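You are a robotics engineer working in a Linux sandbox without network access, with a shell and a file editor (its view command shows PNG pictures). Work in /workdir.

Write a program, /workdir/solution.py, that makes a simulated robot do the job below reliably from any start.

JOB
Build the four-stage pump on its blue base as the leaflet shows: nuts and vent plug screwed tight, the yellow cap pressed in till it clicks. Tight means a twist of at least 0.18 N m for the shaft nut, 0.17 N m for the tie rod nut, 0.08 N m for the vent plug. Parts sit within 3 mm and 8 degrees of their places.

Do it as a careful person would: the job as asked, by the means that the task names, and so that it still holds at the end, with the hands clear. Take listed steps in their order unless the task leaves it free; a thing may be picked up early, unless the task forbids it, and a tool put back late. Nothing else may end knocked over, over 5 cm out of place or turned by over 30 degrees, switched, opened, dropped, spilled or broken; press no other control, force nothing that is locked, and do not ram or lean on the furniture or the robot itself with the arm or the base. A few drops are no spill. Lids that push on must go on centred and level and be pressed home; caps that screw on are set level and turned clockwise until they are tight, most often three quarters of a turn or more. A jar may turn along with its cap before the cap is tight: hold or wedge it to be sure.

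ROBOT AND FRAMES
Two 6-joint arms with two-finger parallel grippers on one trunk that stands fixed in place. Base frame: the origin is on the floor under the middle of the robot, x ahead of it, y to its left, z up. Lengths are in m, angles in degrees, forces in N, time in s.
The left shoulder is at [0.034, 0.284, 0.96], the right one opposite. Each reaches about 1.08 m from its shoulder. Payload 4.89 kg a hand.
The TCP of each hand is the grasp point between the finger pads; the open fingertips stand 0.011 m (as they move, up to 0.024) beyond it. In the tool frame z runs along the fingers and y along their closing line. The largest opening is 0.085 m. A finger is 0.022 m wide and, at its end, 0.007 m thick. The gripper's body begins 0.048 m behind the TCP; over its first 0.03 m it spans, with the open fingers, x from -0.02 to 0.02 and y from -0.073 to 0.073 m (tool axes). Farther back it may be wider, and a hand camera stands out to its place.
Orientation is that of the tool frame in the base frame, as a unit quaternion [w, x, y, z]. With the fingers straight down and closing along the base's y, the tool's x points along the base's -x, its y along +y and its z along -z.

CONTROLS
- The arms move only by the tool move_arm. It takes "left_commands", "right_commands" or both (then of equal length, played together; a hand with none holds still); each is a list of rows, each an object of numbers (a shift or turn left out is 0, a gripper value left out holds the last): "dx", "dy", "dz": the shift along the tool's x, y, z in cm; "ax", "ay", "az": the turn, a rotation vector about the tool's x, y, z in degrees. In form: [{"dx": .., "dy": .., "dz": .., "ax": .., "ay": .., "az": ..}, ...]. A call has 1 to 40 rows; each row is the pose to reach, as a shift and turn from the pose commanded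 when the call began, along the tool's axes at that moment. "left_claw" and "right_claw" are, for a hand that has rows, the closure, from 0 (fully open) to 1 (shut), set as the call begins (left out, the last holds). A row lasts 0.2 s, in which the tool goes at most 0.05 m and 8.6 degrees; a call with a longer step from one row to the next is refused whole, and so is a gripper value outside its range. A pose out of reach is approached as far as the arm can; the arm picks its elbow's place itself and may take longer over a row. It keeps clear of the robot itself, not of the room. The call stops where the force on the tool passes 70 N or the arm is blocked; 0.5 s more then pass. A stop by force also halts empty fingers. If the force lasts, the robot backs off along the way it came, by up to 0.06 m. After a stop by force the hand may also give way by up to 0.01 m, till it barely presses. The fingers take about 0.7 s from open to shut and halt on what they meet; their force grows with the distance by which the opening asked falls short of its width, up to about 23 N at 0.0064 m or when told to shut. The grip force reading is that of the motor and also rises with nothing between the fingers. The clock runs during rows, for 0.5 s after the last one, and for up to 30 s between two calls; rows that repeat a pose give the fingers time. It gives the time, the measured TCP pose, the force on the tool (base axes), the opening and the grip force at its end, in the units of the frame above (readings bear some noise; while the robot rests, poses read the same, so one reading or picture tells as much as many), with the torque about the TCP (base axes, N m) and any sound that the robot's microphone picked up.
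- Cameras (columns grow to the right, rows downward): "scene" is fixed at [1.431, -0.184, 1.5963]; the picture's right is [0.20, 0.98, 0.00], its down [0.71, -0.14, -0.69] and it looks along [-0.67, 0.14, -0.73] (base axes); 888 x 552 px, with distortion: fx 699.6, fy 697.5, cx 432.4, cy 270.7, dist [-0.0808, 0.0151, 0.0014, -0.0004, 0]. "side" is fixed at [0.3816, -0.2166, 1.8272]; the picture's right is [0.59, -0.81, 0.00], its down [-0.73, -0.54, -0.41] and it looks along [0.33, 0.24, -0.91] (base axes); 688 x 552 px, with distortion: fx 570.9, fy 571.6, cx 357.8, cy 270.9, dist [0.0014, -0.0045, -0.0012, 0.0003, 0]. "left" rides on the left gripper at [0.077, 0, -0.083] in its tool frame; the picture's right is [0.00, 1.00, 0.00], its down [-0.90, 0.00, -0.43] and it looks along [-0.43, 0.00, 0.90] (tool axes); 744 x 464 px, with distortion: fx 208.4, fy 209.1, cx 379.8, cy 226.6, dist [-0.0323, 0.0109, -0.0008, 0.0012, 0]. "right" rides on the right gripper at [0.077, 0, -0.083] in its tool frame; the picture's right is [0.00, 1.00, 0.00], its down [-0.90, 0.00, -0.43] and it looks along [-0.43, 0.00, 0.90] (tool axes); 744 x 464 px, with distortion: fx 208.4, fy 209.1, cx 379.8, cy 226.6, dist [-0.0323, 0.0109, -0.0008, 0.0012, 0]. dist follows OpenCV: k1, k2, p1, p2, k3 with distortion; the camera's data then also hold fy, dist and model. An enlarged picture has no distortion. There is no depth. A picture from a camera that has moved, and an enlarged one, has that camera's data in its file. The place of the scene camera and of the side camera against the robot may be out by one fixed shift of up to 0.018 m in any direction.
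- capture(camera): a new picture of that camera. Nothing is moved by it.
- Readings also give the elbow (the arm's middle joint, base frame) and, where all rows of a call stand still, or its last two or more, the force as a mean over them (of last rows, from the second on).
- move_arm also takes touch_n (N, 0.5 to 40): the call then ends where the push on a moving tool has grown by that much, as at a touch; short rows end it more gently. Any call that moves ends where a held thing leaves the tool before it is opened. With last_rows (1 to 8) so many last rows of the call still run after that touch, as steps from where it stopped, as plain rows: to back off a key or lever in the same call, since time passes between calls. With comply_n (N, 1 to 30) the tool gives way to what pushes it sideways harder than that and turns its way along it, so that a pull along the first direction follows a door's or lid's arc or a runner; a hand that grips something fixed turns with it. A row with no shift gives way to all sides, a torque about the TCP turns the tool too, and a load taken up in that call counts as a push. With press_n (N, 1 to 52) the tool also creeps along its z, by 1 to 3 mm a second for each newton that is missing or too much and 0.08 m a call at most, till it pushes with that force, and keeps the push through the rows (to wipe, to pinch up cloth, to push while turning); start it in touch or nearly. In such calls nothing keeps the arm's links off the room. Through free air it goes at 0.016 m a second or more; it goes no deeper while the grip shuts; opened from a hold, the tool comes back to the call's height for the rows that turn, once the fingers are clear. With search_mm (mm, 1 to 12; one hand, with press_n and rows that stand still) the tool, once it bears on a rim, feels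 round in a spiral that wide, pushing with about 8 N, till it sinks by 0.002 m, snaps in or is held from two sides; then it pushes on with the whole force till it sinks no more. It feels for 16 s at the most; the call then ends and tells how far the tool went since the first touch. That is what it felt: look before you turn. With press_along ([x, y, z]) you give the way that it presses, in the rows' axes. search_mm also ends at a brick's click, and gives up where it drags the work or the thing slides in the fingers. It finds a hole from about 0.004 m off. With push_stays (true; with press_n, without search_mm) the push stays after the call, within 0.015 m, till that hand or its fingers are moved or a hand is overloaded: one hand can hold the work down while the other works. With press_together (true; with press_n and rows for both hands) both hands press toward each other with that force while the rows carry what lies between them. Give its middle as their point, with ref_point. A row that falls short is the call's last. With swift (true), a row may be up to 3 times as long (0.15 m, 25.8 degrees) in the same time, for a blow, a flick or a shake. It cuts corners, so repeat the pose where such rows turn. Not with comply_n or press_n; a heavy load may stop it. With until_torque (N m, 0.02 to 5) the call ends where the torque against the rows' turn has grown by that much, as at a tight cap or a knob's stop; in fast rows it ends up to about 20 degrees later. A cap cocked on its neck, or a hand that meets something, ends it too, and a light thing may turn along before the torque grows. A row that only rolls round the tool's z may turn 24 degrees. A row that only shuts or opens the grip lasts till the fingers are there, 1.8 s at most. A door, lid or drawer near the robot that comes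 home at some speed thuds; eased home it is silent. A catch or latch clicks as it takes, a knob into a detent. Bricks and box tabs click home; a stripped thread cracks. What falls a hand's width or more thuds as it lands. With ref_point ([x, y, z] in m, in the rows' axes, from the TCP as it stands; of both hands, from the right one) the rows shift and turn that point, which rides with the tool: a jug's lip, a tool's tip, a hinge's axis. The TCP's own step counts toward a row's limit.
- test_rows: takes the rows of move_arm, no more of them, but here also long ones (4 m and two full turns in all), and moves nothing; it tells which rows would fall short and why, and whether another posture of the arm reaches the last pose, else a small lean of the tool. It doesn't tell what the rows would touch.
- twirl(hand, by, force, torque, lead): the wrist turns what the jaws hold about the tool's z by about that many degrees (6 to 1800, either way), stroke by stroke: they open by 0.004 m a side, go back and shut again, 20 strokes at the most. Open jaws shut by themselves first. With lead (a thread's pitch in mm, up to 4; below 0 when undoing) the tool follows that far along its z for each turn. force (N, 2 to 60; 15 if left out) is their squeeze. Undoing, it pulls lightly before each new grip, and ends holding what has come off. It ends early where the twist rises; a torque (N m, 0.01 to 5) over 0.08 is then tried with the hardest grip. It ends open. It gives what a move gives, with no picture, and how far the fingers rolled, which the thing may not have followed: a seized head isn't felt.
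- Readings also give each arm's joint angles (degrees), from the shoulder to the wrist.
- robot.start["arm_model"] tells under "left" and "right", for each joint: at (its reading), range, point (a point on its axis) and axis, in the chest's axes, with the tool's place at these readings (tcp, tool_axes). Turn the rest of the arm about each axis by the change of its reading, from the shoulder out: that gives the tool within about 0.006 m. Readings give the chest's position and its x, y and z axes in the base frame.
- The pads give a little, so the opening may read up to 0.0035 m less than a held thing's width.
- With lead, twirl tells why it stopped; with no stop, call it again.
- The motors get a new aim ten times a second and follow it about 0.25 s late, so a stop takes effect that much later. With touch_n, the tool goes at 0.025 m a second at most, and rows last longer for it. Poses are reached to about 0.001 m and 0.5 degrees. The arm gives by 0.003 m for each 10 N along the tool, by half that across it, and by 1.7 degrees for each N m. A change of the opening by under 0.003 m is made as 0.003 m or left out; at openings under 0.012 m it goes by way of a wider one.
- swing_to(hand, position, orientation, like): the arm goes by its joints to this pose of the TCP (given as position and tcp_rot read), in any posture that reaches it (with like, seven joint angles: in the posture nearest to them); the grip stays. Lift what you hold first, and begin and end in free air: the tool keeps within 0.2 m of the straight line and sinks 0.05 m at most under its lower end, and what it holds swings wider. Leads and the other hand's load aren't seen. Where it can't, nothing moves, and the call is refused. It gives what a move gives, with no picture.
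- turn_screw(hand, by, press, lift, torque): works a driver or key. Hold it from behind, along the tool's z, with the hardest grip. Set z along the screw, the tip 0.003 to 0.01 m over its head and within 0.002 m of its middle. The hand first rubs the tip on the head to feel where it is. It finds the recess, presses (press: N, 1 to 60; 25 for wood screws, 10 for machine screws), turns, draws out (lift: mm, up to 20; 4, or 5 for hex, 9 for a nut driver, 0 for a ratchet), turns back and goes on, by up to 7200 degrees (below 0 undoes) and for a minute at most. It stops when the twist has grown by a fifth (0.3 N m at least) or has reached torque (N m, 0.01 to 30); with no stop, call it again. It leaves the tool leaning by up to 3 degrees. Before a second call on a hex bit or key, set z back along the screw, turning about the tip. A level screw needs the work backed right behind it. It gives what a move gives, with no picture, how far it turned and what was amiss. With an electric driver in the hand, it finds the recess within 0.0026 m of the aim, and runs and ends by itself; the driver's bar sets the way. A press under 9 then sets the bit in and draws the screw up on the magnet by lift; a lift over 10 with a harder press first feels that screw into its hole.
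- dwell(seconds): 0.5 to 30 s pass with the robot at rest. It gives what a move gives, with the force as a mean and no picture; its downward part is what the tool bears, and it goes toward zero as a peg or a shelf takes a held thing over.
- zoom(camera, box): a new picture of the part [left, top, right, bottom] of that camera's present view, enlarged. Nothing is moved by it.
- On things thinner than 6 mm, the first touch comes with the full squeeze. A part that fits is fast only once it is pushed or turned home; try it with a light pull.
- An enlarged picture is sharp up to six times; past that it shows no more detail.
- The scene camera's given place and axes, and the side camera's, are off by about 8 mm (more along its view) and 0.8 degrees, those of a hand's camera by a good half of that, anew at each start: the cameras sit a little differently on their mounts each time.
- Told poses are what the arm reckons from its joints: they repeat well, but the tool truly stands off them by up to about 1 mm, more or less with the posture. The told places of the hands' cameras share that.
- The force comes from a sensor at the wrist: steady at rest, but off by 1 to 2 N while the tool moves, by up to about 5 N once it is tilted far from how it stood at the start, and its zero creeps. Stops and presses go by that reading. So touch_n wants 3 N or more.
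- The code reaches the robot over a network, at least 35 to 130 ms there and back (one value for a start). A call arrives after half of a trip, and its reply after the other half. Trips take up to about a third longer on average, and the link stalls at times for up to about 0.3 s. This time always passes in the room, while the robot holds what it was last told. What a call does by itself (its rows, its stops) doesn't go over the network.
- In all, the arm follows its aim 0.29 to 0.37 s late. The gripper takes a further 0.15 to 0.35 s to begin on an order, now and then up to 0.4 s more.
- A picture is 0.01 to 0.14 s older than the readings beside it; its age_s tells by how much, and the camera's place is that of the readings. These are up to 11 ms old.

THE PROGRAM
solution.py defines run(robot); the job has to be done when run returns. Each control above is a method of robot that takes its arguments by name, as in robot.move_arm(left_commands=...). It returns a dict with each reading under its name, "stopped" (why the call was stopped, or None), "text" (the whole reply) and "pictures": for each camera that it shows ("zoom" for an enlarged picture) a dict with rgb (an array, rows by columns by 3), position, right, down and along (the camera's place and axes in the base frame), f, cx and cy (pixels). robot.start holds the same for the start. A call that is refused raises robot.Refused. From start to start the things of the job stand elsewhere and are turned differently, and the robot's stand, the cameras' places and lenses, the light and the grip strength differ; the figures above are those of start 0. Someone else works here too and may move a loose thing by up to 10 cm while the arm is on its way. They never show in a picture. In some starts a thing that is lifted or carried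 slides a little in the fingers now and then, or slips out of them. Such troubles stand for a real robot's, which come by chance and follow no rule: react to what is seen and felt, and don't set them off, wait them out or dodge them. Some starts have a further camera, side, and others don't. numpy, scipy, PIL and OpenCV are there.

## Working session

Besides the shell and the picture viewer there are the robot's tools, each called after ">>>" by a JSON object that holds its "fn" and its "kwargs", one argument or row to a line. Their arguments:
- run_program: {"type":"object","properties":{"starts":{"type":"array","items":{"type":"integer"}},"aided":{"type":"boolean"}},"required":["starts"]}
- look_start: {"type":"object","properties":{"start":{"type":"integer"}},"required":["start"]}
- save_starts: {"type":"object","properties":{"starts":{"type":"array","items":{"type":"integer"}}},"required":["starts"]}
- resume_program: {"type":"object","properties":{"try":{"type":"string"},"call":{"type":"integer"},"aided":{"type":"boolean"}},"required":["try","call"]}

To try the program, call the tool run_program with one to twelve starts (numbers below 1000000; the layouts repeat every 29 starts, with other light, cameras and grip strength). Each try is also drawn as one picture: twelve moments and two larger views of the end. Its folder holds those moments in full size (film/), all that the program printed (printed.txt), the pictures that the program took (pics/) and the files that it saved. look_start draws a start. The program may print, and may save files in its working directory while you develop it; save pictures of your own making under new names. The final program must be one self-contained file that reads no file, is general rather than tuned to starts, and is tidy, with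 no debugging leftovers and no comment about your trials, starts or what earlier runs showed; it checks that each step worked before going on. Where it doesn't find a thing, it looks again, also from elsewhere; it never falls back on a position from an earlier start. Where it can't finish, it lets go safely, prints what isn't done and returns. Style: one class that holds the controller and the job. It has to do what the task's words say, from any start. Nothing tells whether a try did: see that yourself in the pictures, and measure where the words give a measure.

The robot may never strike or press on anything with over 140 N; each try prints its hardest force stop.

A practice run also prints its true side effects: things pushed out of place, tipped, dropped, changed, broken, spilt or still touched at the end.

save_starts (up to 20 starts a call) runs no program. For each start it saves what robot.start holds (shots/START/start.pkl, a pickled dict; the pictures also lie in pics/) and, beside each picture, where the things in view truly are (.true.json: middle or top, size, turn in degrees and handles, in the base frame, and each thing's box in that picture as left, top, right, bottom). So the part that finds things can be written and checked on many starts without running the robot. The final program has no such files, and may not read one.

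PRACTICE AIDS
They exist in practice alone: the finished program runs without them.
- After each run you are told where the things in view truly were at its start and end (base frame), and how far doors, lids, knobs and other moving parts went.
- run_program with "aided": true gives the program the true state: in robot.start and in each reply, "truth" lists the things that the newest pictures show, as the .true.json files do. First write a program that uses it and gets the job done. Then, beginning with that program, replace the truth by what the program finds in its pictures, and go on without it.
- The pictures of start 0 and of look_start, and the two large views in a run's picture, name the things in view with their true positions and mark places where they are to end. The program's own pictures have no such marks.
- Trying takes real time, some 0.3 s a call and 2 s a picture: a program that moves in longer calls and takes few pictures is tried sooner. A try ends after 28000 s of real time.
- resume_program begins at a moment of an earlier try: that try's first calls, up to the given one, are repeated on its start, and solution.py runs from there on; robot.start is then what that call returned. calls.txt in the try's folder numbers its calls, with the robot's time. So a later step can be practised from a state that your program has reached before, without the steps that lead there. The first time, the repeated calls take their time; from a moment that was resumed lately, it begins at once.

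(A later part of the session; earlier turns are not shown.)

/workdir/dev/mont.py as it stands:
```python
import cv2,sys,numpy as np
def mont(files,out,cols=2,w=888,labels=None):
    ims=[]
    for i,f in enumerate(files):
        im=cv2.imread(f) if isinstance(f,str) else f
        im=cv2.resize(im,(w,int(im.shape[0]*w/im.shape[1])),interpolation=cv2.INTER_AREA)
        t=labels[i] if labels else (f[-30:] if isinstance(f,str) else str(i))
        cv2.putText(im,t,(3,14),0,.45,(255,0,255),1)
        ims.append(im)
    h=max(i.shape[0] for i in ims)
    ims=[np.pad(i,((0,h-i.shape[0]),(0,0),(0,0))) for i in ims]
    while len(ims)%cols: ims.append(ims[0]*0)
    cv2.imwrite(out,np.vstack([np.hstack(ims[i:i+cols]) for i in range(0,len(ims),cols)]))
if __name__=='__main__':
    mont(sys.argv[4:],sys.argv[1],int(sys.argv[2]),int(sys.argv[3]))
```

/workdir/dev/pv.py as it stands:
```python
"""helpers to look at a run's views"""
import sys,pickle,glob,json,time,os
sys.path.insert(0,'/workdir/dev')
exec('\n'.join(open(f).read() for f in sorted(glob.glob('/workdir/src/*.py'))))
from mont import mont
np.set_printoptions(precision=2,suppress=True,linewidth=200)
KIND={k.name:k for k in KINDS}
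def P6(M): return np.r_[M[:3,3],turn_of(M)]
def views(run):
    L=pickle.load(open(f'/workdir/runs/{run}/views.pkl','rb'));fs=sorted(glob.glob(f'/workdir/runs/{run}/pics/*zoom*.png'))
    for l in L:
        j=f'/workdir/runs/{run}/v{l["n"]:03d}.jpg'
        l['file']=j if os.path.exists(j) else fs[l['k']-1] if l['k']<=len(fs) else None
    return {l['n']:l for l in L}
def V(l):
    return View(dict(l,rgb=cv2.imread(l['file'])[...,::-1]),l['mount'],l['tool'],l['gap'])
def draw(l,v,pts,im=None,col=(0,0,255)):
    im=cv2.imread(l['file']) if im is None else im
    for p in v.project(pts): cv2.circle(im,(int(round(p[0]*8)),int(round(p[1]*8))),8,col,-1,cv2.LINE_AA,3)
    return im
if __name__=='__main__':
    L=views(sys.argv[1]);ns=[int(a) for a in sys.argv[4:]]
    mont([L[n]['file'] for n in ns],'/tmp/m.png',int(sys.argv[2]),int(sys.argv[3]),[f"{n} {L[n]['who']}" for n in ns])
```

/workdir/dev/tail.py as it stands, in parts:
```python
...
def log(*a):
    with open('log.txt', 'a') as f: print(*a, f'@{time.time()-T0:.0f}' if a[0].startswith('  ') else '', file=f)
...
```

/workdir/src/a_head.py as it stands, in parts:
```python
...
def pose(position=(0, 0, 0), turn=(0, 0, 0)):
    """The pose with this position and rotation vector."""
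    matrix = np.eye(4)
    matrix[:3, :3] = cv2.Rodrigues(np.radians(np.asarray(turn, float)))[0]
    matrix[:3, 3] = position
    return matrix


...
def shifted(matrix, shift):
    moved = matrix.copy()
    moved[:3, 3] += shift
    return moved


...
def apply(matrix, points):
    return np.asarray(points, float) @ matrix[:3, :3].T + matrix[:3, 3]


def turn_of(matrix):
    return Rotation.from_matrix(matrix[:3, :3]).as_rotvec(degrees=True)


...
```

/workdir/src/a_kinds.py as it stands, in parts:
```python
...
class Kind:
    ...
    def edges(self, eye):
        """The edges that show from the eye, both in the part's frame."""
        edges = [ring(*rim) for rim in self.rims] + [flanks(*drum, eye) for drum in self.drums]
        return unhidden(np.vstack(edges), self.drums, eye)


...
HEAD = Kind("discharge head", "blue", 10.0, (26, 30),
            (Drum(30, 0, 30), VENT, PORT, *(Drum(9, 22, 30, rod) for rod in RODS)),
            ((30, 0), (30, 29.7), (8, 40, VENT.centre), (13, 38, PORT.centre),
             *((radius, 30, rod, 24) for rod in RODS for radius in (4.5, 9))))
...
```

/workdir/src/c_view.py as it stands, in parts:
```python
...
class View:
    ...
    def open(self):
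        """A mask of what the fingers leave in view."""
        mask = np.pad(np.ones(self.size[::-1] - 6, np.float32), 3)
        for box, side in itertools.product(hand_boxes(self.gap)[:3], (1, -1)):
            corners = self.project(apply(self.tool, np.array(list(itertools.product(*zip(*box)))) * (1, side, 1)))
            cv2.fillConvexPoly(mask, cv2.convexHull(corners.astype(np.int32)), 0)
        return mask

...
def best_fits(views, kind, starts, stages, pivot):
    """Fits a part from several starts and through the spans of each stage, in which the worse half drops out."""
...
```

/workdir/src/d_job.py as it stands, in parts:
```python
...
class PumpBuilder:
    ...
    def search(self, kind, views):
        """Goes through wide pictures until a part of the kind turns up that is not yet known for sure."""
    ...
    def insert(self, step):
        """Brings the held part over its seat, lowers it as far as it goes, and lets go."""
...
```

>>> {"fn": "run_program", "kwargs": {
  "starts": [11,16,3,5,18,12]
}}

```text
start 11: the program ran to its end; ended at 1033 s after 521 calls; force stops 0; side effects: none; picture: runs/015_start11/film.png
truly, at the start (base frame, m): stage impeller middle [0.852, 0.503, 0.745], turned 159.0 degrees; stage sleeve middle [0.954, 0.284, 0.745], turned 8.0 degrees; stage chamber middle [0.786, -0.031, 0.752], turned 97.0 degrees; stage impeller middle [0.773, 0.16, 0.745], turned 62.0 degrees; stage sleeve middle [0.891, 0.378, 0.745], turned 28.0 degrees; stage chamber middle [0.867, -0.281, 0.752], turned 154.0 degrees; stage impeller middle [0.755, 0.318, 0.745], turned 36.0 degrees; stage sleeve middle [0.945, 0.334, 0.745], turned 128.0 degrees; stage chamber middle [0.721, -0.295, 0.752], turned 160.0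 degrees; stage impeller middle [0.792, 0.391, 0.745], turned 92.0 degrees; stage sleeve middle [0.825, 0.318, 0.745], turned 38.0 degrees; stage chamber middle [0.808, -0.131, 0.752], turned 78.0 degrees; discharge head middle [0.93, -0.018, 0.76], turned 21.0 degrees; shaft nut middle [0.759, 0.535, 0.747], turned -102.0 degrees; tie rod nut middle [0.795, 0.229, 0.747], turned 85.0 degrees; tie rod nut middle [0.772, 0.043, 0.747], turned 11.0 degrees
truly, at the end (base frame, m): stage impeller middle [0.885, 0.15, 0.809], turned 124.0 degrees; stage sleeve middle [0.885, 0.15, 0.82], turned 48.0 degrees; stage chamber middle [0.886, 0.15, 0.79], turned 136.0 degrees; stage impeller middle [0.885, 0.15, 0.787], turned 19.0 degrees; stage sleeve middle [0.885, 0.15, 0.798], turned -8.0 degrees; stage chamber middle [0.885, 0.149, 0.856], turned -156.0 degrees; stage impeller middle [0.885, 0.15, 0.853], turned -13.0 degrees; stage sleeve middle [0.885, 0.15, 0.842], turned 177.0 degrees; stage chamber middle [0.885, 0.15, 0.834], turned 89.0 degrees; stage impeller middle [0.885, 0.15, 0.831], turned 41.0 degrees; stage sleeve middle [0.886, 0.15, 0.864], turned -13.0 degrees; stage chamber middle [0.885, 0.15, 0.812], turned 136.0 degrees; discharge head middle [0.885, 0.15, 0.886], turned -90.0 degrees; shaft nut middle [0.885, 0.15, 0.877], turned -167.0 degrees; tie rod nut middle [0.885, 0.197, 0.903], turned 33.0 degrees; tie rod nut middle [0.885, 0.103, 0.903], turned 15.0 degrees
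impeller: it slipped out of the fingers
fitted 18 calls 521 t 1032.7 cpu 66

start 16: the program ran to its end; ended at 1306 s after 572 calls; force stops 0; side effects: none; picture: runs/015_start16/film.png
truly, at the start (base frame, m): stage impeller middle [0.723, 0.152, 0.745], turned 176.0 degrees; stage sleeve middle [0.669, 0.244, 0.745], turned -11.0 degrees; stage chamber middle [1.019, -0.237, 0.752], turned 139.0 degrees; stage impeller middle [0.862, 0.351, 0.745], turned -96.0 degrees; stage sleeve middle [0.896, 0.171, 0.745], turned -120.0 degrees; stage chamber middle [0.699, -0.201, 0.752], turned -166.0 degrees; stage impeller middle [0.683, -0.096, 0.745], turned 140.0 degrees; stage sleeve middle [0.694, 0.088, 0.745], turned 42.0 degrees; stage chamber middle [0.871, -0.107, 0.752], turned -92.0 degrees; stage impeller middle [0.702, 0.36, 0.745], turned 101.0 degrees; stage sleeve middle [0.93, 0.468, 0.745], turned -10.0 degrees; stage chamber middle [0.792, -0.166, 0.752], turned -84.0 degrees; discharge head middle [0.792, -0.423, 0.76], turned 167.0 degrees; shaft nut middle [0.81, 0.234, 0.747], turned -155.0 degrees; tie rod nut middle [0.785, 0.166, 0.747], turned -94.0 degrees; tie rod nut middle [0.918, 0.216, 0.747], turned 144.0 degrees
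truly, at the end (base frame, m): stage impeller middle [0.835, 0.05, 0.809], turned 136.0 degrees; stage sleeve middle [0.835, 0.05, 0.864], turned 39.0 degrees; stage chamber middle [0.835, 0.05, 0.856], turned -151.0 degrees; stage impeller middle [0.835, 0.049, 0.831], turned -146.0 degrees; stage sleeve middle [0.835, 0.049, 0.82], turned -160.0 degrees; stage chamber middle [0.835, 0.05, 0.834], turned -116.0 degrees; stage impeller middle [0.835, 0.049, 0.853], turned 90.0 degrees; stage sleeve middle [0.835, 0.05, 0.798], turned -3.0 degrees; stage chamber middle [0.835, 0.05, 0.79], turned -43.0 degrees; stage impeller middle [0.835, 0.05, 0.787], turned 61.0 degrees; stage sleeve middle [0.835, 0.05, 0.842], turned -60.0 degrees; stage chamber middle [0.835, 0.05, 0.812], turned -34.0 degrees; discharge head middle [0.835, 0.05, 0.886], turned -90.0 degrees; shaft nut middle [0.835, 0.05, 0.877], turned 139.0 degrees; tie rod nut middle [0.835, 0.097, 0.903], turned -145.0 degrees; tie rod nut middle [0.835, 0.003, 0.903], turned 138.0 degrees
chamber: it is no longer where it was
chamber: it slipped out of the fingers
discharge head: it slipped out of the fingers
discharge head: it slipped out of the fingers
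cap: it is no longer where it was
fitted 18 calls 572 t 1305.9 cpu 142

start 3: the program ran to its end; ended at 1181 s after 534 calls; force stops 0; side effects: none; picture: runs/015_start3/film.png
truly, at the start (base frame, m): stage impeller middle [0.961, 0.412, 0.745], turned 71.0 degrees; stage sleeve middle [0.854, 0.236, 0.745], turned 92.0 degrees; stage chamber middle [0.762, -0.189, 0.752], turned 165.0 degrees; stage impeller middle [0.775, 0.176, 0.745], turned -26.0 degrees; stage sleeve middle [0.708, 0.033, 0.745], turned 170.0 degrees; stage chamber middle [0.656, -0.231, 0.752], turned 47.0 degrees; stage impeller middle [0.699, 0.132, 0.745], turned 106.0 degrees; stage sleeve middle [0.655, 0.261, 0.745], turned 28.0 degrees; stage chamber middle [0.689, -0.102, 0.752], turned -5.0 degrees; stage impeller middle [0.964, 0.225, 0.745], turned 177.0 degrees; stage sleeve middle [0.745, 0.241, 0.745], turned -30.0 degrees; stage chamber middle [0.946, -0.016, 0.752], turned -161.0 degrees; discharge head middle [0.922, -0.145, 0.76], turned 24.0 degrees; shaft nut middle [0.781, 0.451, 0.747], turned -124.0 degrees; tie rod nut middle [0.633, 0.105, 0.747], turned 141.0 degrees; tie rod nut middle [0.64, 0.053, 0.747], turned -51.0 degrees
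truly, at the end (base frame, m): stage impeller middle [0.835, 0.05, 0.787], turned 35.0 degrees; stage sleeve middle [0.835, 0.05, 0.798], turned 53.0 degrees; stage chamber middle [0.835, 0.05, 0.834], turned 135.0 degrees; stage impeller middle [0.835, 0.05, 0.831], turned 23.0 degrees; stage sleeve middle [0.835, 0.05, 0.82], turned 129.0 degrees; stage chamber middle [0.835, 0.05, 0.812], turned 7.0 degrees; stage impeller middle [0.835, 0.05, 0.809], turned 136.0 degrees; stage sleeve middle [0.835, 0.05, 0.842], turned -22.0 degrees; stage chamber middle [0.835, 0.05, 0.79], turned 34.0 degrees; stage impeller middle [0.835, 0.05, 0.853], turned 126.0 degrees; stage sleeve middle [0.835, 0.05, 0.864], turned 147.0 degrees; stage chamber middle [0.835, 0.05, 0.856], turned -91.0 degrees; discharge head middle [0.835, 0.05, 0.886], turned -90.0 degrees; shaft nut middle [0.835, 0.05, 0.877], turned 154.0 degrees; tie rod nut middle [0.835, 0.097, 0.903], turned 120.0 degrees; tie rod nut middle [0.835, 0.003, 0.903], turned -65.0 degrees
sleeve: it slipped out of the fingers
tie rod nut: it slipped out of the fingers
fitted 18 calls 534 t 1180.5 cpu 87

start 5: the program ran to its end; ended at 1071 s after 518 calls; force stops 0; side effects: none; picture: runs/015_start5/film.png
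truly, at the start (base frame, m): stage impeller middle [1.101, 0.366, 0.745], turned 122.0 degrees; stage sleeve middle [0.82, 0.211, 0.745], turned -155.0 degrees; stage chamber middle [0.675, 0.107, 0.752], turned 76.0 degrees; stage impeller middle [0.891, 0.394, 0.745], turned 174.0 degrees; stage sleeve middle [0.942, -0.06, 0.745], turned -133.0 degrees; stage chamber middle [0.695, -0.418, 0.752], turned -17.0 degrees; stage impeller middle [0.806, 0.376, 0.745], turned -71.0 degrees; stage sleeve middle [0.878, 0.291, 0.745], turned 27.0 degrees; stage chamber middle [0.692, -0.134, 0.752], turned -163.0 degrees; stage impeller middle [0.798, 0.306, 0.745], turned 88.0 degrees; stage sleeve middle [0.685, 0.401, 0.745], turned 64.0 degrees; stage chamber middle [0.975, -0.336, 0.752], turned -110.0 degrees; discharge head middle [0.852, -0.167, 0.76], turned 6.0 degrees; shaft nut middle [0.77, 0.228, 0.747], turned -129.0 degrees; tie rod nut middle [0.744, 0.357, 0.747], turned -15.0 degrees; tie rod nut middle [0.776, -0.063, 0.747], turned 167.0 degrees
truly, at the end (base frame, m): stage impeller middle [0.835, 0.05, 0.853], turned 72.0 degrees; stage sleeve middle [0.835, 0.05, 0.842], turned 155.0 degrees; stage chamber middle [0.835, 0.049, 0.79], turned 34.0 degrees; stage impeller middle [0.835, 0.05, 0.787], turned -149.0 degrees; stage sleeve middle [0.835, 0.049, 0.864], turned -73.0 degrees; stage chamber middle [0.835, 0.05, 0.856], turned 34.0 degrees; stage impeller middle [0.835, 0.05, 0.809], turned -32.0 degrees; stage sleeve middle [0.835, 0.05, 0.82], turned 56.0 degrees; stage chamber middle [0.834, 0.049, 0.812], turned -123.0 degrees; stage impeller middle [0.835, 0.049, 0.831], turned 138.0 degrees; stage sleeve middle [0.835, 0.049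, 0.798], turned 99.0 degrees; stage chamber middle [0.834, 0.049, 0.834], turned -51.0 degrees; discharge head middle [0.835, 0.05, 0.886], turned -90.0 degrees; shaft nut middle [0.835, 0.05, 0.877], turned -97.0 degrees; tie rod nut middle [0.835, 0.003, 0.903], turned -13.0 degrees; tie rod nut middle [0.835, 0.097, 0.903], turned 109.0 degrees
chamber: it is no longer where it was
fitted 18 calls 518 t 1070.6 cpu 63

start 18: the program ran to its end; ended at 1187 s after 530 calls; force stops 0; side effects: none; picture: runs/015_start18/film.png
truly, at the start (base frame, m): stage impeller middle [0.717, 0.479, 0.745], turned -53.0 degrees; stage sleeve middle [0.996, 0.521, 0.745], turned -51.0 degrees; stage chamber middle [0.978, -0.328, 0.752], turned 19.0 degrees; stage impeller middle [1.12, 0.408, 0.745], turned 87.0 degrees; stage sleeve middle [0.814, 0.31, 0.745], turned 162.0 degrees; stage chamber middle [0.736, 0.045, 0.752], turned 12.0 degrees; stage impeller middle [0.907, 0.246, 0.745], turned 90.0 degrees; stage sleeve middle [0.874, 0.494, 0.745], turned 33.0 degrees; stage chamber middle [0.845, -0.346, 0.752], turned -169.0 degrees; stage impeller middle [0.789, 0.233, 0.745], turned 140.0 degrees; stage sleeve middle [0.785, 0.404, 0.745], turned -152.0 degrees; stage chamber middle [0.825, -0.052, 0.752], turned -109.0 degrees; discharge head middle [0.995, 0.01, 0.76], turned 83.0 degrees; shaft nut middle [0.839, 0.392, 0.747], turned -171.0 degrees; tie rod nut middle [0.771, 0.113, 0.747], turned -178.0 degrees; tie rod nut middle [0.767, 0.363, 0.747], turned -13.0 degrees
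truly, at the end (base frame, m): stage impeller middle [0.885, 0.1, 0.809], turned -18.0 degrees; stage sleeve middle [0.885, 0.099, 0.864], turned -105.0 degrees; stage chamber middle [0.885, 0.099, 0.856], turned -31.0 degrees; stage impeller middle [0.885, 0.099, 0.853], turned 133.0 degrees; stage sleeve middle [0.885, 0.1, 0.82], turned -160.0 degrees; stage chamber middle [0.885, 0.1, 0.812], turned -26.0 degrees; stage impeller middle [0.885, 0.099, 0.831], turned 138.0 degrees; stage sleeve middle [0.885, 0.1, 0.842], turned 80.0 degrees; stage chamber middle [0.885, 0.099, 0.834], turned 141.0 degrees; stage impeller middle [0.885, 0.1, 0.787], turned -177.0 degrees; stage sleeve middle [0.885, 0.1, 0.798], turned -113.0 degrees; stage chamber middle [0.886, 0.1, 0.79], turned -67.0 degrees; discharge head middle [0.885, 0.1, 0.886], turned -90.0 degrees; shaft nut middle [0.885, 0.1, 0.877], turned -136.0 degrees; tie rod nut middle [0.885, 0.053, 0.903], turned -54.0 degrees; tie rod nut middle [0.885, 0.147, 0.903], turned -139.0 degrees
fitted 18 calls 530 t 1187.4 cpu 63

start 12: the program ran to its end; ended at 1143 s after 538 calls; force stops 0; side effects: none; picture: runs/015_start12/film.png
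truly, at the start (base frame, m): stage impeller middle [0.885, 0.177, 0.745], turned 178.0 degrees; stage sleeve middle [0.938, 0.083, 0.745], turned 148.0 degrees; stage chamber middle [0.67, 0.186, 0.752], turned -34.0 degrees; stage impeller middle [0.863, 0.341, 0.745], turned -124.0 degrees; stage sleeve middle [0.75, 0.031, 0.745], turned -63.0 degrees; stage chamber middle [0.834, -0.107, 0.752], turned 154.0 degrees; stage impeller middle [0.747, 0.391, 0.745], turned 3.0 degrees; stage sleeve middle [0.957, 0.034, 0.745], turned 108.0 degrees; stage chamber middle [0.757, -0.22, 0.752], turned 81.0 degrees; stage impeller middle [0.853, 0.25, 0.745], turned -107.0 degrees; stage sleeve middle [0.741, 0.078, 0.745], turned 102.0 degrees; stage chamber middle [0.656, -0.057, 0.752], turned 95.0 degrees; discharge head middle [1.014, -0.233, 0.76], turned -13.0 degrees; shaft nut middle [0.682, 0.098, 0.747], turned -165.0 degrees; tie rod nut middle [0.745, 0.258, 0.747], turned -178.0 degrees; tie rod nut middle [0.882, -0.184, 0.747], turned 149.0 degrees
truly, at the end (base frame, m): stage impeller middle [0.835, 0.05, 0.787], turned -153.0 degrees; stage sleeve middle [0.835, 0.05, 0.842], turned -123.0 degrees; stage chamber middle [0.835, 0.049, 0.79], turned -74.0 degrees; stage impeller middle [0.835, 0.05, 0.831], turned -175.0 degrees; stage sleeve middle [0.835, 0.05, 0.798], turned -18.0 degrees; stage chamber middle [0.835, 0.05, 0.856], turned -159.0 degrees; stage impeller middle [0.835, 0.05, 0.809], turned 55.0 degrees; stage sleeve middle [0.835, 0.05, 0.864], turned -112.0 degrees; stage chamber middle [0.835, 0.05, 0.834], turned 131.0 degrees; stage impeller middle [0.835, 0.049, 0.853], turned -82.0 degrees; stage sleeve middle [0.835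, 0.05, 0.82], turned 62.0 degrees; stage chamber middle [0.835, 0.049, 0.812], turned 153.0 degrees; discharge head middle [0.834, 0.05, 0.886], turned -90.0 degrees; shaft nut middle [0.835, 0.05, 0.877], turned -138.0 degrees; tie rod nut middle [0.835, 0.097, 0.903], turned 141.0 degrees; tie rod nut middle [0.835, 0.003, 0.903], turned 142.0 degrees
impeller: it is no longer where it was
chamber: it slipped out of the fingers
impeller: it slipped out of the fingers
fitted 18 calls 538 t 1142.6 cpu 75
```

```bash
cd /workdir; cat > dev/ev.sh <<'EOF'
#!/bin/bash
for d in /workdir/runs/$1_*; do echo "== $(basename $d) $(tail -1 $d/log.txt | sed 's/.*@/@/')"; grep -E "^(HITCH|SLID|GLANCE|GAUGE|EXAMINE|Trace)|heard|search_mm|passed its" $d/log.txt | sed 's/it slipped out of the fingers/slip/; s/it is no longer where it was/moved/; s/ \[[^]]*\] F\[[^]]*\] T[^ ]*//' | cut -c1-170; grep LOOSE $d/log.txt | tr -d "' " | sed 's/[a-z]*://g'; done
EOF
chmod +x dev/ev.sh; dev/ev.sh 015
```

```text
== 015_start11 @1575
HITCH 9 impeller call 185 Hitch slip 
EXAMINE impeller call 195 [752.92 322.4  750.35] 0 True [755.21 321.17 740.35] tilt 0 score 0.96 level 0.0 
  517 t1023.9 press l 6 press_n=25 gap 0.0 heard: snap @1567
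LOOSE{(4,0),(1,0),(4,1),(np.int64(1),0),(np.int64(1),2),(np.int64(2),0),(1,0),(4,0)}0.8
== 015_start12 @1607
HITCH 3 impeller call 101 Hitch moved 
EXAMINE impeller call 111 [696.43 401.33 749.68] 0 True [694.5  399.75 739.68] tilt 0 score 0.96 level 0.0 
  145 t327.8 carry l 18  gap 0.0 heard: thud stopped in row 12 (left hand): the held thing left the tool; the commanded pose is now the measured one @287
HITCH 5 chamber call 146 Hitch slip 
EXAMINE chamber call 156 [729.65 -16.26 749.68] 0 True [726.62 -16.71 739.68] tilt 0 score 0.87 level 0.0 
HITCH 9 impeller call 219 Hitch slip 
EXAMINE impeller call 229 [898.9  150.97 749.68] 0 True [901.48 150.08 739.68] tilt 0 score 0.96 level 0.0 
SLID chamber call 267 [ 0.38 -0.01  7.56] [-0.   -0.04  0.  ] 0.99 
  534 t1133.1 press l 6 press_n=38 gap 0.0 heard: snap @1598
LOOSE{(4,0),(1,0),(4,0),(np.int64(1),0),(np.int64(1),1),(np.int64(2),0),(1,0),(4,2)}0.76
== 015_start16 @1859
HITCH 2 chamber call 88 Hitch moved 
EXAMINE chamber call 99 [ 732.5  -254.01  750.  ] 0 True [ 730.5  -250.09  740.  ] tilt 0 score 0.93 level 0.0 
HITCH 2 chamber call 108 Hitch slip 
EXAMINE chamber call 118 [ 876.   -107.43  750.  ] 0 True [ 871.01 -107.53  740.  ] tilt 0 score 0.94 level 0.0 
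SLID chamber call 209 [ 0.03 -0.03  5.69] [0.  0.3 0. ] 0.93 
HITCH 13 discharge head call 319 Hitch slip 
EXAMINE discharge head call 329 [ 830.77 -325.07  750.  ] 0 True [ 825.05 -322.75  749.67] tilt 19 score 0.79 level 0.0 
HITCH 13 discharge head call 338 Hitch slip 
EXAMINE discharge head call 348 [ 798.81 -157.08  750.  ] 0 True [ 803.52 -160.51  740.  ] tilt 0 score 0.78 level 0.0 
SLID discharge head call 357 [-0.22  0.07  1.62] [ 0.   -0.14  2.79] 0.81 
HITCH 17 cap call 535 Hitch moved 
EXAMINE cap call 545 [ 801.69 -325.88  750.  ] 0 True [ 801.11 -325.61  742.68] tilt 0 score 0.95 level 2.7 
  568 t1296.6 press l 6 press_n=25 gap 0.0 heard: snap @1851
LOOSE{(4,0),(1,0),(4,0),(np.int64(1),0),(np.int64(1),0),(np.int64(2),0),(1,0),(4,1)}0.82
== 015_start18 @1964
SLID impeller call 198 [ 1.2  -0.07 -1.7 ] [-0.  0.  0.] 0.90 
SLID discharge head call 313 [ 1.73  1.39 -2.08] [-0.01  1.21  0.13] 0.68 
  519 t1167.5 insert l 3 touch_n=5 gap 24.1 heard: snap stopped in row 3 (left hand): the force on the tool changed by as much as was asked; the commanded pose now lies o
LOOSE{(4,0),(1,0),(4,0),(np.int64(1),0),(np.int64(1),0),(np.int64(2),0),(1,0),(4,0)}0.78
== 015_start3 @1791
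HITCH 10 sleeve call 198 Hitch slip 
EXAMINE sleeve call 208 [718.   163.55 749.77] 0 True [718.39 162.79 739.77] tilt 0 score 0.97 level 0.0 
EXAMINE tie rod nut call 356 [639.66  53.22 749.77] 0 True [639.85  53.07 739.77] tilt 0 score 0.90 level 0.0 
  364 t802.3 carry l 18  gap 0.0 heard: thud stopped in row 11 (left hand): the held thing left the tool; the commanded pose is now the measured one @1046
HITCH 15 tie rod nut call 365 Hitch slip 
EXAMINE tie rod nut call 375 [715.52  30.33 749.77] 0 True [715.39  29.86 739.77] tilt 0 score 0.91 level 0.0 
GLANCE failed vent plug call 470 
GAUGE vent plug call 475 4.34 
  530 t1171.1 press l 6 press_n=25 gap 0.0 heard: snap @1782
LOOSE{(4,0),(1,0),(4,0),(np.int64(1),0),(np.int64(1),0),(np.int64(1),0),(1,0),(4,0)}0.78
== 015_start5 @1589
HITCH 8 chamber call 180 Hitch moved 
EXAMINE chamber call 190 [ 773.47 -371.71  749.67] 0 True [ 770.7  -374.76  739.67] tilt 0 score 0.76 level 0.0 
  514 t1061.0 press l 6 press_n=25 gap 0.0 heard: snap @1580
LOOSE{(4,0),(1,0),(4,0),(np.int64(1),0),(np.int64(1),0),(np.int64(2),0),(1,0),(4,0)}0.82
```

View /workdir/runs/015_start16/film.png

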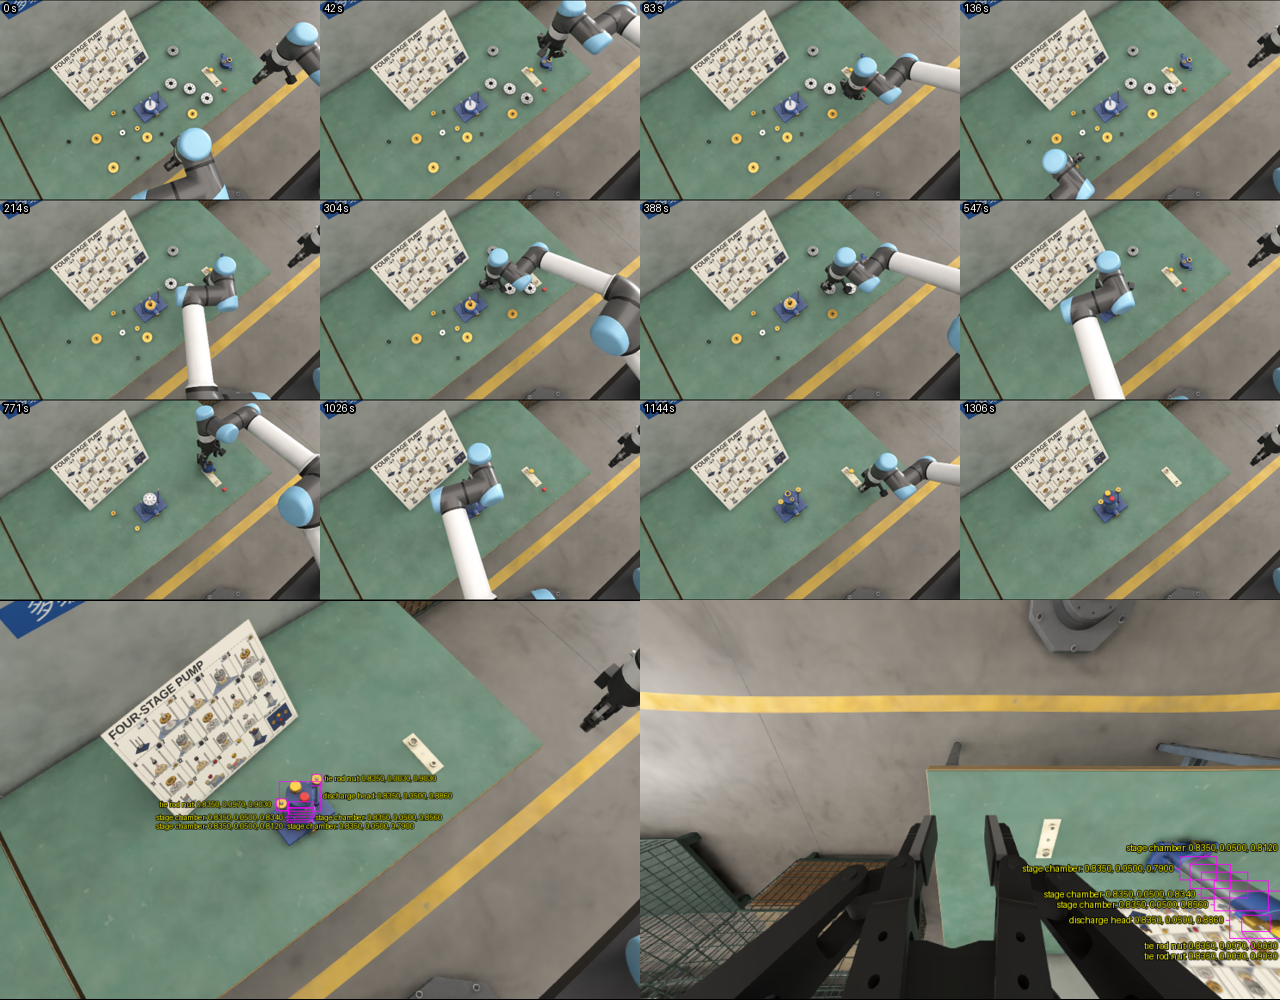

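```bash
cd /workdir && awk '$1>=100 && $1<=110 && /^  / || /PLAN.*(chamber|head|cap)/ || $1>=330 && $1<=338 && /^  /' runs/015_start16/log.txt | cut -c1-170; python3 dev/pv.py 015_start16 4 400 110 118 321 326 332 336 357 545
```

```text
PLAN left chamber [ 699.39 -201.24  740.      0.      0.      0.  ] 0.90 take [-0.  0.] goal [834.94  49.85 777.56   0.     0.     0.08] 
PLAN right chamber [ 871.77 -107.14  740.      0.      0.      0.  ] 0.95 take [-0.  4.] goal [834.83  49.72 778.     0.     0.     0.01] 
  100 t257.7 pick r 18  [871.6, -107.0, 819.2, -0.2, 4.1] F[-0.2, 0.4, 0.5] T0.01 gap 85.1 @224
  101 t258.9 pick r 1 claw=0.13 [871.5, -107.0, 819.2, -0.0, 4.1] F[-0.5, 0.3, 0.5] T0.0 gap 74.5 @225
  102 pick zoom @225
  103 t260.4 pick r 1  [871.8, -106.9, 813.2, -0.0, 4.1] F[-0.2, 0.6, 1.0] T0.01 gap 74.5 @227
  104 t262.8 pick r 1 touch_n=8 [871.0, -106.8, 768.5, -0.0, 4.1] F[-0.5, 0.0, 0.9] T0.01 gap 74.5 @228
  105 t264.7 close_on r 1 claw=1.0 [870.9, -106.9, 768.6, 0.0, 4.1] F[-0.8, -0.1, 0.6] T0.02 gap 60.0 @229
  106 pick zoom @230
  107 t266.8 carry r 16  [867.5, -94.4, 867.6, 4.2, 3.9] F[-0.4, 0.0, 0.4] T-0.01 gap 8.7 stopped in row 5 (right hand): the held thing left the tool; the commanded pose 
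  108 t268.7 release r 1 claw=0.2 [867.6, -94.4, 867.6, 4.2, 3.9] F[-0.2, 0.3, 0.4] T-0.01 gap 68.4 @233
  109 t271.0 overlook r 8  [843.8, -94.7, 1010.1, -0.2, 5.0] F[0.1, 0.3, 0.2] T0.01 gap 68.4 @234
  110 t272.8 overlook r 1 claw=0.8 [843.9, -94.7, 1010.0, -0.2, 5.0] F[0.0, 0.2, 0.1] T0.01 gap 17.3 @235
PLAN right chamber [ 871.01 -107.53  740.      0.      0.    135.31] 0.94 take [-4.69  4.  ] goal [834.83  49.72 778.     0.     0.     0.01] 
PLAN right chamber [ 792.06 -165.94  740.      0.      0.      0.  ] 0.93 take [-0.  4.] goal [834.94  49.85 799.56   0.     0.     0.08] 
PLAN right chamber [ 730.5  -250.09  740.      0.      0.     -0.  ] 0.93 take [-0.  4.] goal [834.94  49.85 821.56   0.     0.     0.08] 
PLAN right chamber [1019.36 -237.69  740.      0.      0.      0.  ] 0.94 take [-0. 18.] goal [834.94  49.85 843.56   0.     0.     0.08] 
PLAN right discharge head [ 792.1  -422.87  740.     -0.     -0.   -102.86] 0.83 take [-32.86   4.  ] goal [834.94  49.85 865.56   0.     0.     0.08] 
PLAN right discharge head [ 825.05 -322.75  749.67  -16.29   12.87  -86.32] 0.79 take [  8.11 -21.5 ] goal [ 772.   -116.    740.     -0.      0.    -95.28] 
  330 t771.0 pick r 20  [834.1, -321.2, 826.2, 8.3, -21.5] F[0.5, 0.1, 0.7] T-0.02 gap 85.1 @814
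  331 t772.1 pick r 1 claw=0.13 [834.1, -321.3, 826.3, 8.3, -21.5] F[0.6, 0.0, 0.8] T-0.02 gap 74.5 @815
  332 pick zoom @816
  333 t773.4 pick r 1  [834.1, -321.3, 819.9, 8.3, -21.5] F[0.8, -0.4, 1.4] T-0.04 gap 74.5 @816
  334 t775.8 pick r 1 touch_n=8 [834.2, -321.3, 776.6, 8.3, -21.5] F[0.3, -0.1, 1.0] T-0.02 gap 74.5 @818
  335 t777.9 close_on r 1 claw=1.0 [834.0, -321.3, 776.7, 8.0, -21.5] F[0.4, -0.1, 0.9] T0.0 gap 59.7 @820
  336 pick zoom @820
  337 t781.7 carry r 15  [776.5, -117.3, 818.9, 0.4, -3.7] F[0.2, 0.5, 1.0] T-0.01 gap 8.7 stopped in row 13 (right hand): the held thing left the tool; the commanded pos
  338 t783.8 release r 1 claw=0.2 [776.3, -117.5, 819.0, 0.4, -3.7] F[-0.1, 0.3, 0.7] T-0.02 gap 68.0 @825
PLAN right discharge head [ 803.52 -160.51  740.     -0.     -0.    -91.7 ] 0.78 take [-21.7   4. ] goal [834.83  49.72 866.     0.     0.     0.01] 
PLAN right cap [ 809.06 -330.11  740.      0.      0.      0.  ] 0.87 take [-0.  7.] goal [849.13  49.72 898.     0.     0.     0.01] 
PLAN right cap [ 801.11 -325.61  742.68    0.      0.     90.73] 0.95 take [0.73 7.  ] goal [848.38  49.93 898.     0.     0.     0.01] Traceback (most recent call last):
  File "/workdir/dev/pv.py", line 23, in <module>
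    mont([L[n]['file'] for n in ns],'/tmp/m.png',int(sys.argv[2]),int(sys.argv[3]),[f"{n} {L[n]['who']}" for n in ns])
          ~^^^
KeyError: 110
```

View /tmp/m.png

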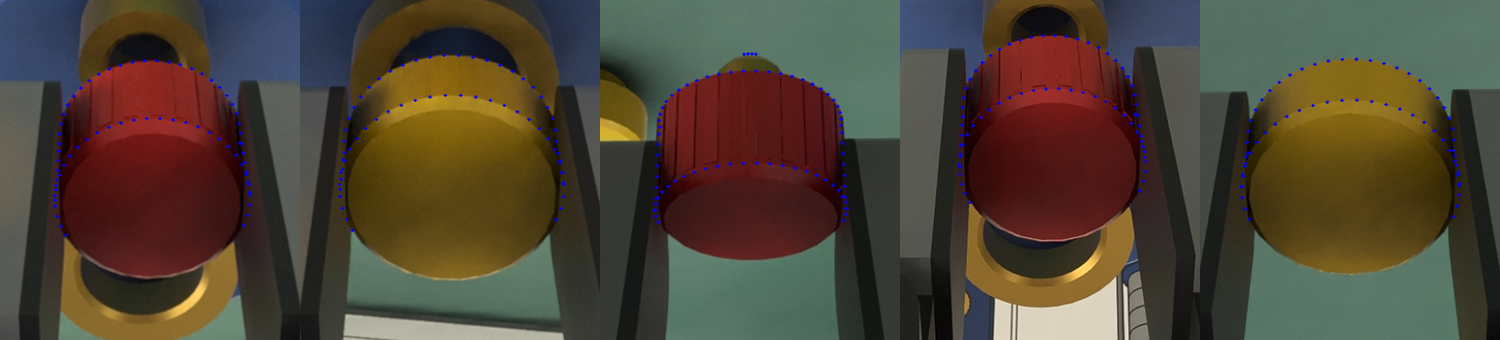

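```bash
cd /workdir && sed -i 's/ns=\[int(a) for a in sys.argv\[4:\]\]/ns=[min(n for n in L if n>=int(a)) for a in sys.argv[4:]]/' dev/pv.py && python3 dev/pv.py 015_start16 4 380 321 326 332 336 357 535 545 571; for s in 11 12 16 3; do grep -B2 "left the tool" runs/015_start$s/log.txt | grep -v zoom | cut -c1-75 | tr '\n' ' '; echo; done
```

```text
  182 t389.9 close_on l 1 claw=1.0 [755.3, 318.2, 763.2, -0.0, 0.0] F[0.5,    184 t391.9 carry l 24  [745.5, 282.2, 812.8, 5.5, 0.0] F[0.5, -0.2, -0.3] 
  143 t324.4 close_on l 1 claw=1.0 [655.5, -57.2, 767.8, -0.1, 0.1] F[-0.5,   145 t327.8 carry l 18  [760.1, 6.9, 926.7, 24.1, -0.2] F[-0.3, 0.4, 0.3]  --   216 t476.7 close_on l 1 claw=1.0 [853.9, 249.3, 762.8, 0.2, 0.2] F[0.1, 0   218 t479.8 carry l 20  [907.2, 136.4, 893.0, -18.1, 0.2] F[0.5, -0.1, -0. 
  105 t264.7 close_on r 1 claw=1.0 [870.9, -106.9, 768.6, 0.0, 4.1] F[-0.8,   107 t266.8 carry r 16  [867.5, -94.4, 867.6, 4.2, 3.9] F[-0.4, 0.0, 0.4]  --   316 t712.6 close_on r 1 claw=1.0 [791.7, -422.2, 770.1, -33.0, 4.0] F[-0.   318 t716.5 carry r 31  [868.3, -286.2, 822.1, 10.3, 3.6] F[-0.1, 0.6, 0.6 --   335 t777.9 close_on r 1 claw=1.0 [834.0, -321.3, 776.7, 8.0, -21.5] F[0.4   337 t781.7 carry r 15  [776.5, -117.3, 818.9, 0.4, -3.7] F[0.2, 0.5, 1.0] 
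  195 t423.4 close_on l 1 claw=1.0 [745.1, 241.2, 765.4, -0.1, -0.1] F[0.0,   197 t426.5 carry l 19  [740.8, 125.5, 861.3, -19.2, -0.1] F[0.7, -0.5, -0 --   362 t799.2 close_on l 1 claw=1.0 [639.9, 53.5, 767.0, 5.2, 0.0] F[0.8, 0.   364 t802.3 carry l 18  [733.2, 26.7, 953.5, 2.4, 0.1] F[0.1, 0.0, 0.0] T0 
```

View /tmp/m.png

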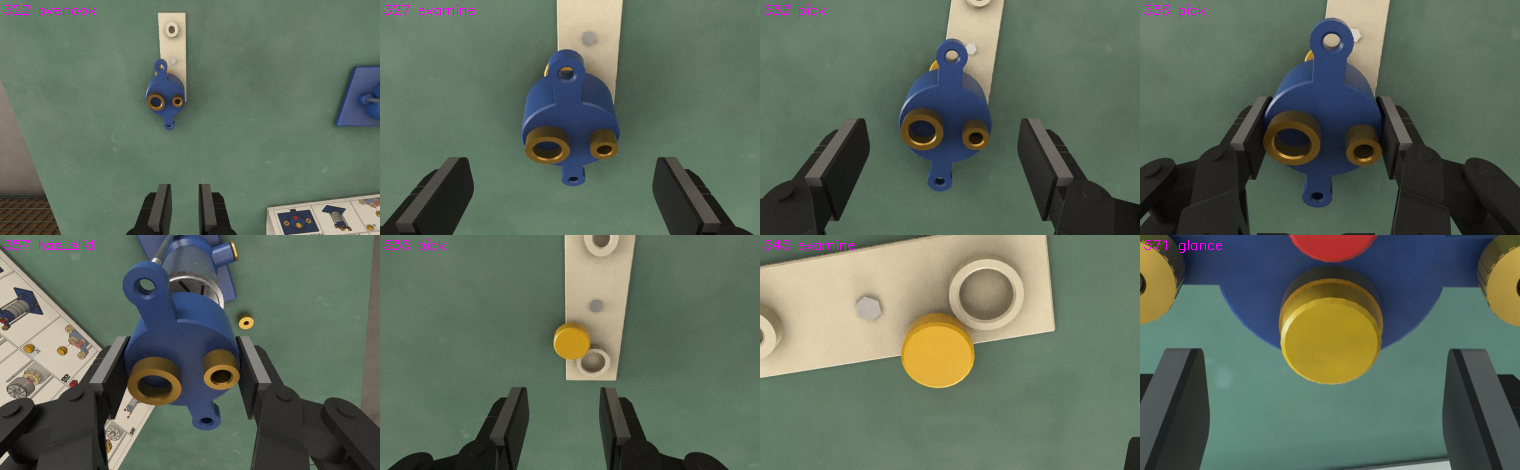

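```bash
cd /workdir && cat > dev/tq.py <<'EOF'
import sys,re,glob
for d in sorted(glob.glob(f'/workdir/runs/{sys.argv[1]}_*')):
    print('==',d[-12:]);out='';prev=None
    for l in open(d+'/log.txt'):
        if l.startswith('STEP') and out: print(out);out=''
        if l.startswith('STEP'): name=l.split()[1]
        m=re.search(r'(?:until_torque=([\d.]+))? \[([^]]*)\] F\[[^]]*\] T(\S+)',l)
        if not m: continue
        c=[float(x) for x in m[2].split(',')]
        if 'straddle' in l and 'touch' in l and out and not out.endswith('|'): out+=' |'
        if m[1]:
            if not out: out=name+f' lean{abs(c[4]):.0f}:'
            if 'stopped' in l: out+=f' {m[1]}*{(prev[3]-c[3]+5)%360-5:.0f}'
            elif float(m[1])>0.17: out+=f' {m[1]}~({m[3]})'
            else: out+='.'
        prev=c
    print(out) if out else 0
EOF
python3 dev/tq.py 015
```

```text
== /015_start11
12 lean0:...... 0.12*171 0.2*16 0.33*25
14 lean0:...... 0.12*233
15 lean0:...... 0.12*71 | 0.23*92 0.3*38 | 0.19*1 0.34*11 | 0.19*3 0.32*20
16 lean0:... 0.08*80 0.1*4 0.16*11
== /015_start12
12 lean0:...... 0.12*179 0.24*22 0.33*17
14 lean0:...... 0.12*236
15 lean0:...... 0.12*102 | 0.2*56 0.31*41 | 0.19*1 0.33*46 | 0.19*14 0.31*38
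16 lean0:... 0.08*83 0.1*18 0.14*6
== /015_start16
12 lean0:...... 0.12*192 0.22*16 0.33*12
14 lean0:...... 0.12*225
15 lean0:...... 0.12*75 | 0.2*68 0.3*159 | 0.22*11 0.33~(0.21) | 0.19*20 0.34~(0.09)
16 lean0:... 0.08*80 0.1*7 0.14*8
== /015_start18
12 lean0:...... 0.12*182 0.2*25 0.34~(0.19)
14 lean0:...... 0.13*310
15 lean4:..... 0.12*176 | 0.19*205 0.3~(0.02) | 0.2*13 0.3~(0.21) | 0.19*24 0.34~(0.17)
16 lean0:... 0.08*83 0.1*12 0.14*9
== s/015_start3
12 lean0:...... 0.13*203 0.2*3 0.32*24
14 lean0:...... 0.12*193
15 lean0:...... 0.14*150 | 0.19*18 0.33*62 | 0.21*16 0.3~(0.17) | 0.24*21 0.3*5
16 lean0:... 0.09*84 0.11*4 0.14*11
== s/015_start5
12 lean0:...... 0.12*187 0.2*6 0.32*10
14 lean0:...... 0.12*241
15 lean0:...... 0.13*49 | 0.19*73 0.31*53 | 0.19*1 0.3*13 | 0.19*11 0.3*13
16 lean0:... 0.09*80 0.1*11 0.15*12
```

```bash
cd /workdir && awk '$1>=306 && $1<=322 && /^  /' runs/015_start18/log.txt | cut -c1-130; cat > /tmp/t.py <<'EOF'
import sys;sys.path.insert(0,'/workdir/dev')
from pv import *
L=views('015_start18');ims=[]
for n in (311,313,315):
    l=L[n];v=V(l);k=HEAD;h=L[313]['held'][1];w=l['tool']@h;pivot=pose((0,0,k.waist),-turn_of(h))
    starts=[l['tool']@shifted(h,(x,0,z)) for x in (-5,0,5) for z in (-5,0,5)]
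    for st in (((3,0,3,0,10,3),(1,0.7,1,0,3,1.5)),((3,0,3,0,10,9),(1,0.7,1,0,3,2)),((3,0,3,0,10,9),(1,0,1,0,3,2),(1,1,1,3,2,1))):
        b=best_fits([v],k,starts,st,pivot)[0];print(n,P6(inv(w@pivot)@b.pose@pivot),b.score)
    ims.append(draw(l,v,apply(b.pose,k.edges(apply(inv(b.pose),v.eye))[:,:3]))[:,130:620])
cv2.imwrite('/tmp/m.png',np.hstack(ims))
EOF
python3 /tmp/t.py
```

```text
  306 t697.8 pick r 36  [993.4, 7.2, 822.4, 23.0, 29.7] F[0.0, -1.3, -0.7] T0.09 gap 74.5 @785
  307 pick zoom @786
  308 t699.8 pick r 1  [992.6, 7.8, 815.8, 22.8, 30.3] F[-0.4, -0.5, -0.9] T0.05 gap 74.5 @788
  309 t702.3 pick r 1 touch_n=8 [993.3, 8.9, 776.4, 23.1, 30.6] F[-1.7, -0.5, 5.4] T0.1 gap 75.3 @790
  310 t704.6 close_on r 1 claw=1.0 [992.4, 9.8, 780.6, 23.5, 30.6] F[-8.4, -1.7, 11.6] T0.33 gap 59.9 @792
  311 pick zoom @792
  312 t709.4 carry r 17  [768.0, -33.4, 823.0, 2.8, 30.3] F[0.8, -1.2, -4.0] T0.1 gap 59.9 @797
  313 has_slid zoom @798
  314 t712.2 carry r 6  [769.2, -36.5, 829.9, 3.2, 31.7] F[0.8, -1.7, -3.8] T0.16 gap 59.9 @801
  315 has_slid zoom @802
  316 t715.9 set_down r 2 touch_n=5 [769.7, -36.1, 781.0, 3.2, 31.7] F[0.5, -1.2, -3.2] T0.07 gap 59.9 stopped in row 2 (right han
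  317 t717.5 release r 1 claw=0.13 [769.7, -36.1, 781.1, 3.2, 31.7] F[0.4, -0.8, -1.1] T0.07 gap 74.5 @807
  318 t724.0 park r 28  [560.5, -521.9, 1018.7, -0.0, -0.0] F[-0.6, -0.8, -0.9] T-0.03 gap 74.5 @810
  319 t731.1 pick l 32  [772.1, -36.0, 819.0, 19.3, 0.2] F[1.1, 0.5, 0.4] T0.03 gap 34.7 @814
  320 t732.7 pick l 1 claw=0.13 [772.3, -35.9, 819.0, 19.3, 0.2] F[1.2, 0.8, 0.5] T0.02 gap 74.8 @815
  321 pick zoom @815
  322 t734.5 pick l 1  [772.4, -37.1, 813.0, 16.1, -0.4] F[0.6, 0.7, 0.4] T-0.01 gap 74.5 @817
311 [ 1.66  1.26 -2.02  0.05  0.83  0.44] 0.7112068965517241
311 [ 1.67  1.28 -2.02 -0.    0.84  0.36] 0.6982758620689655
311 [ 1.49  0.61 -1.75  2.46  1.16  2.2 ] 0.7795918367346939
313 [ 1.71  1.39 -2.07 -0.01  1.27  0.13] 0.6859504132231405
313 [ 1.83  1.46 -2.09 -0.01  1.5   0.16] 0.6790123456790124
313 [ 1.61  0.62 -1.78  2.62  1.82  2.17] 0.8040816326530612
315 [ 1.48  1.23 -1.67 -0.    1.43  0.21] 0.6929460580912863
315 [ 1.48  1.19 -1.64  0.03  1.46  0.22] 0.6958333333333333
315 [ 1.37  0.45 -1.4   2.54  1.91  2.18] 0.8326359832635983
```

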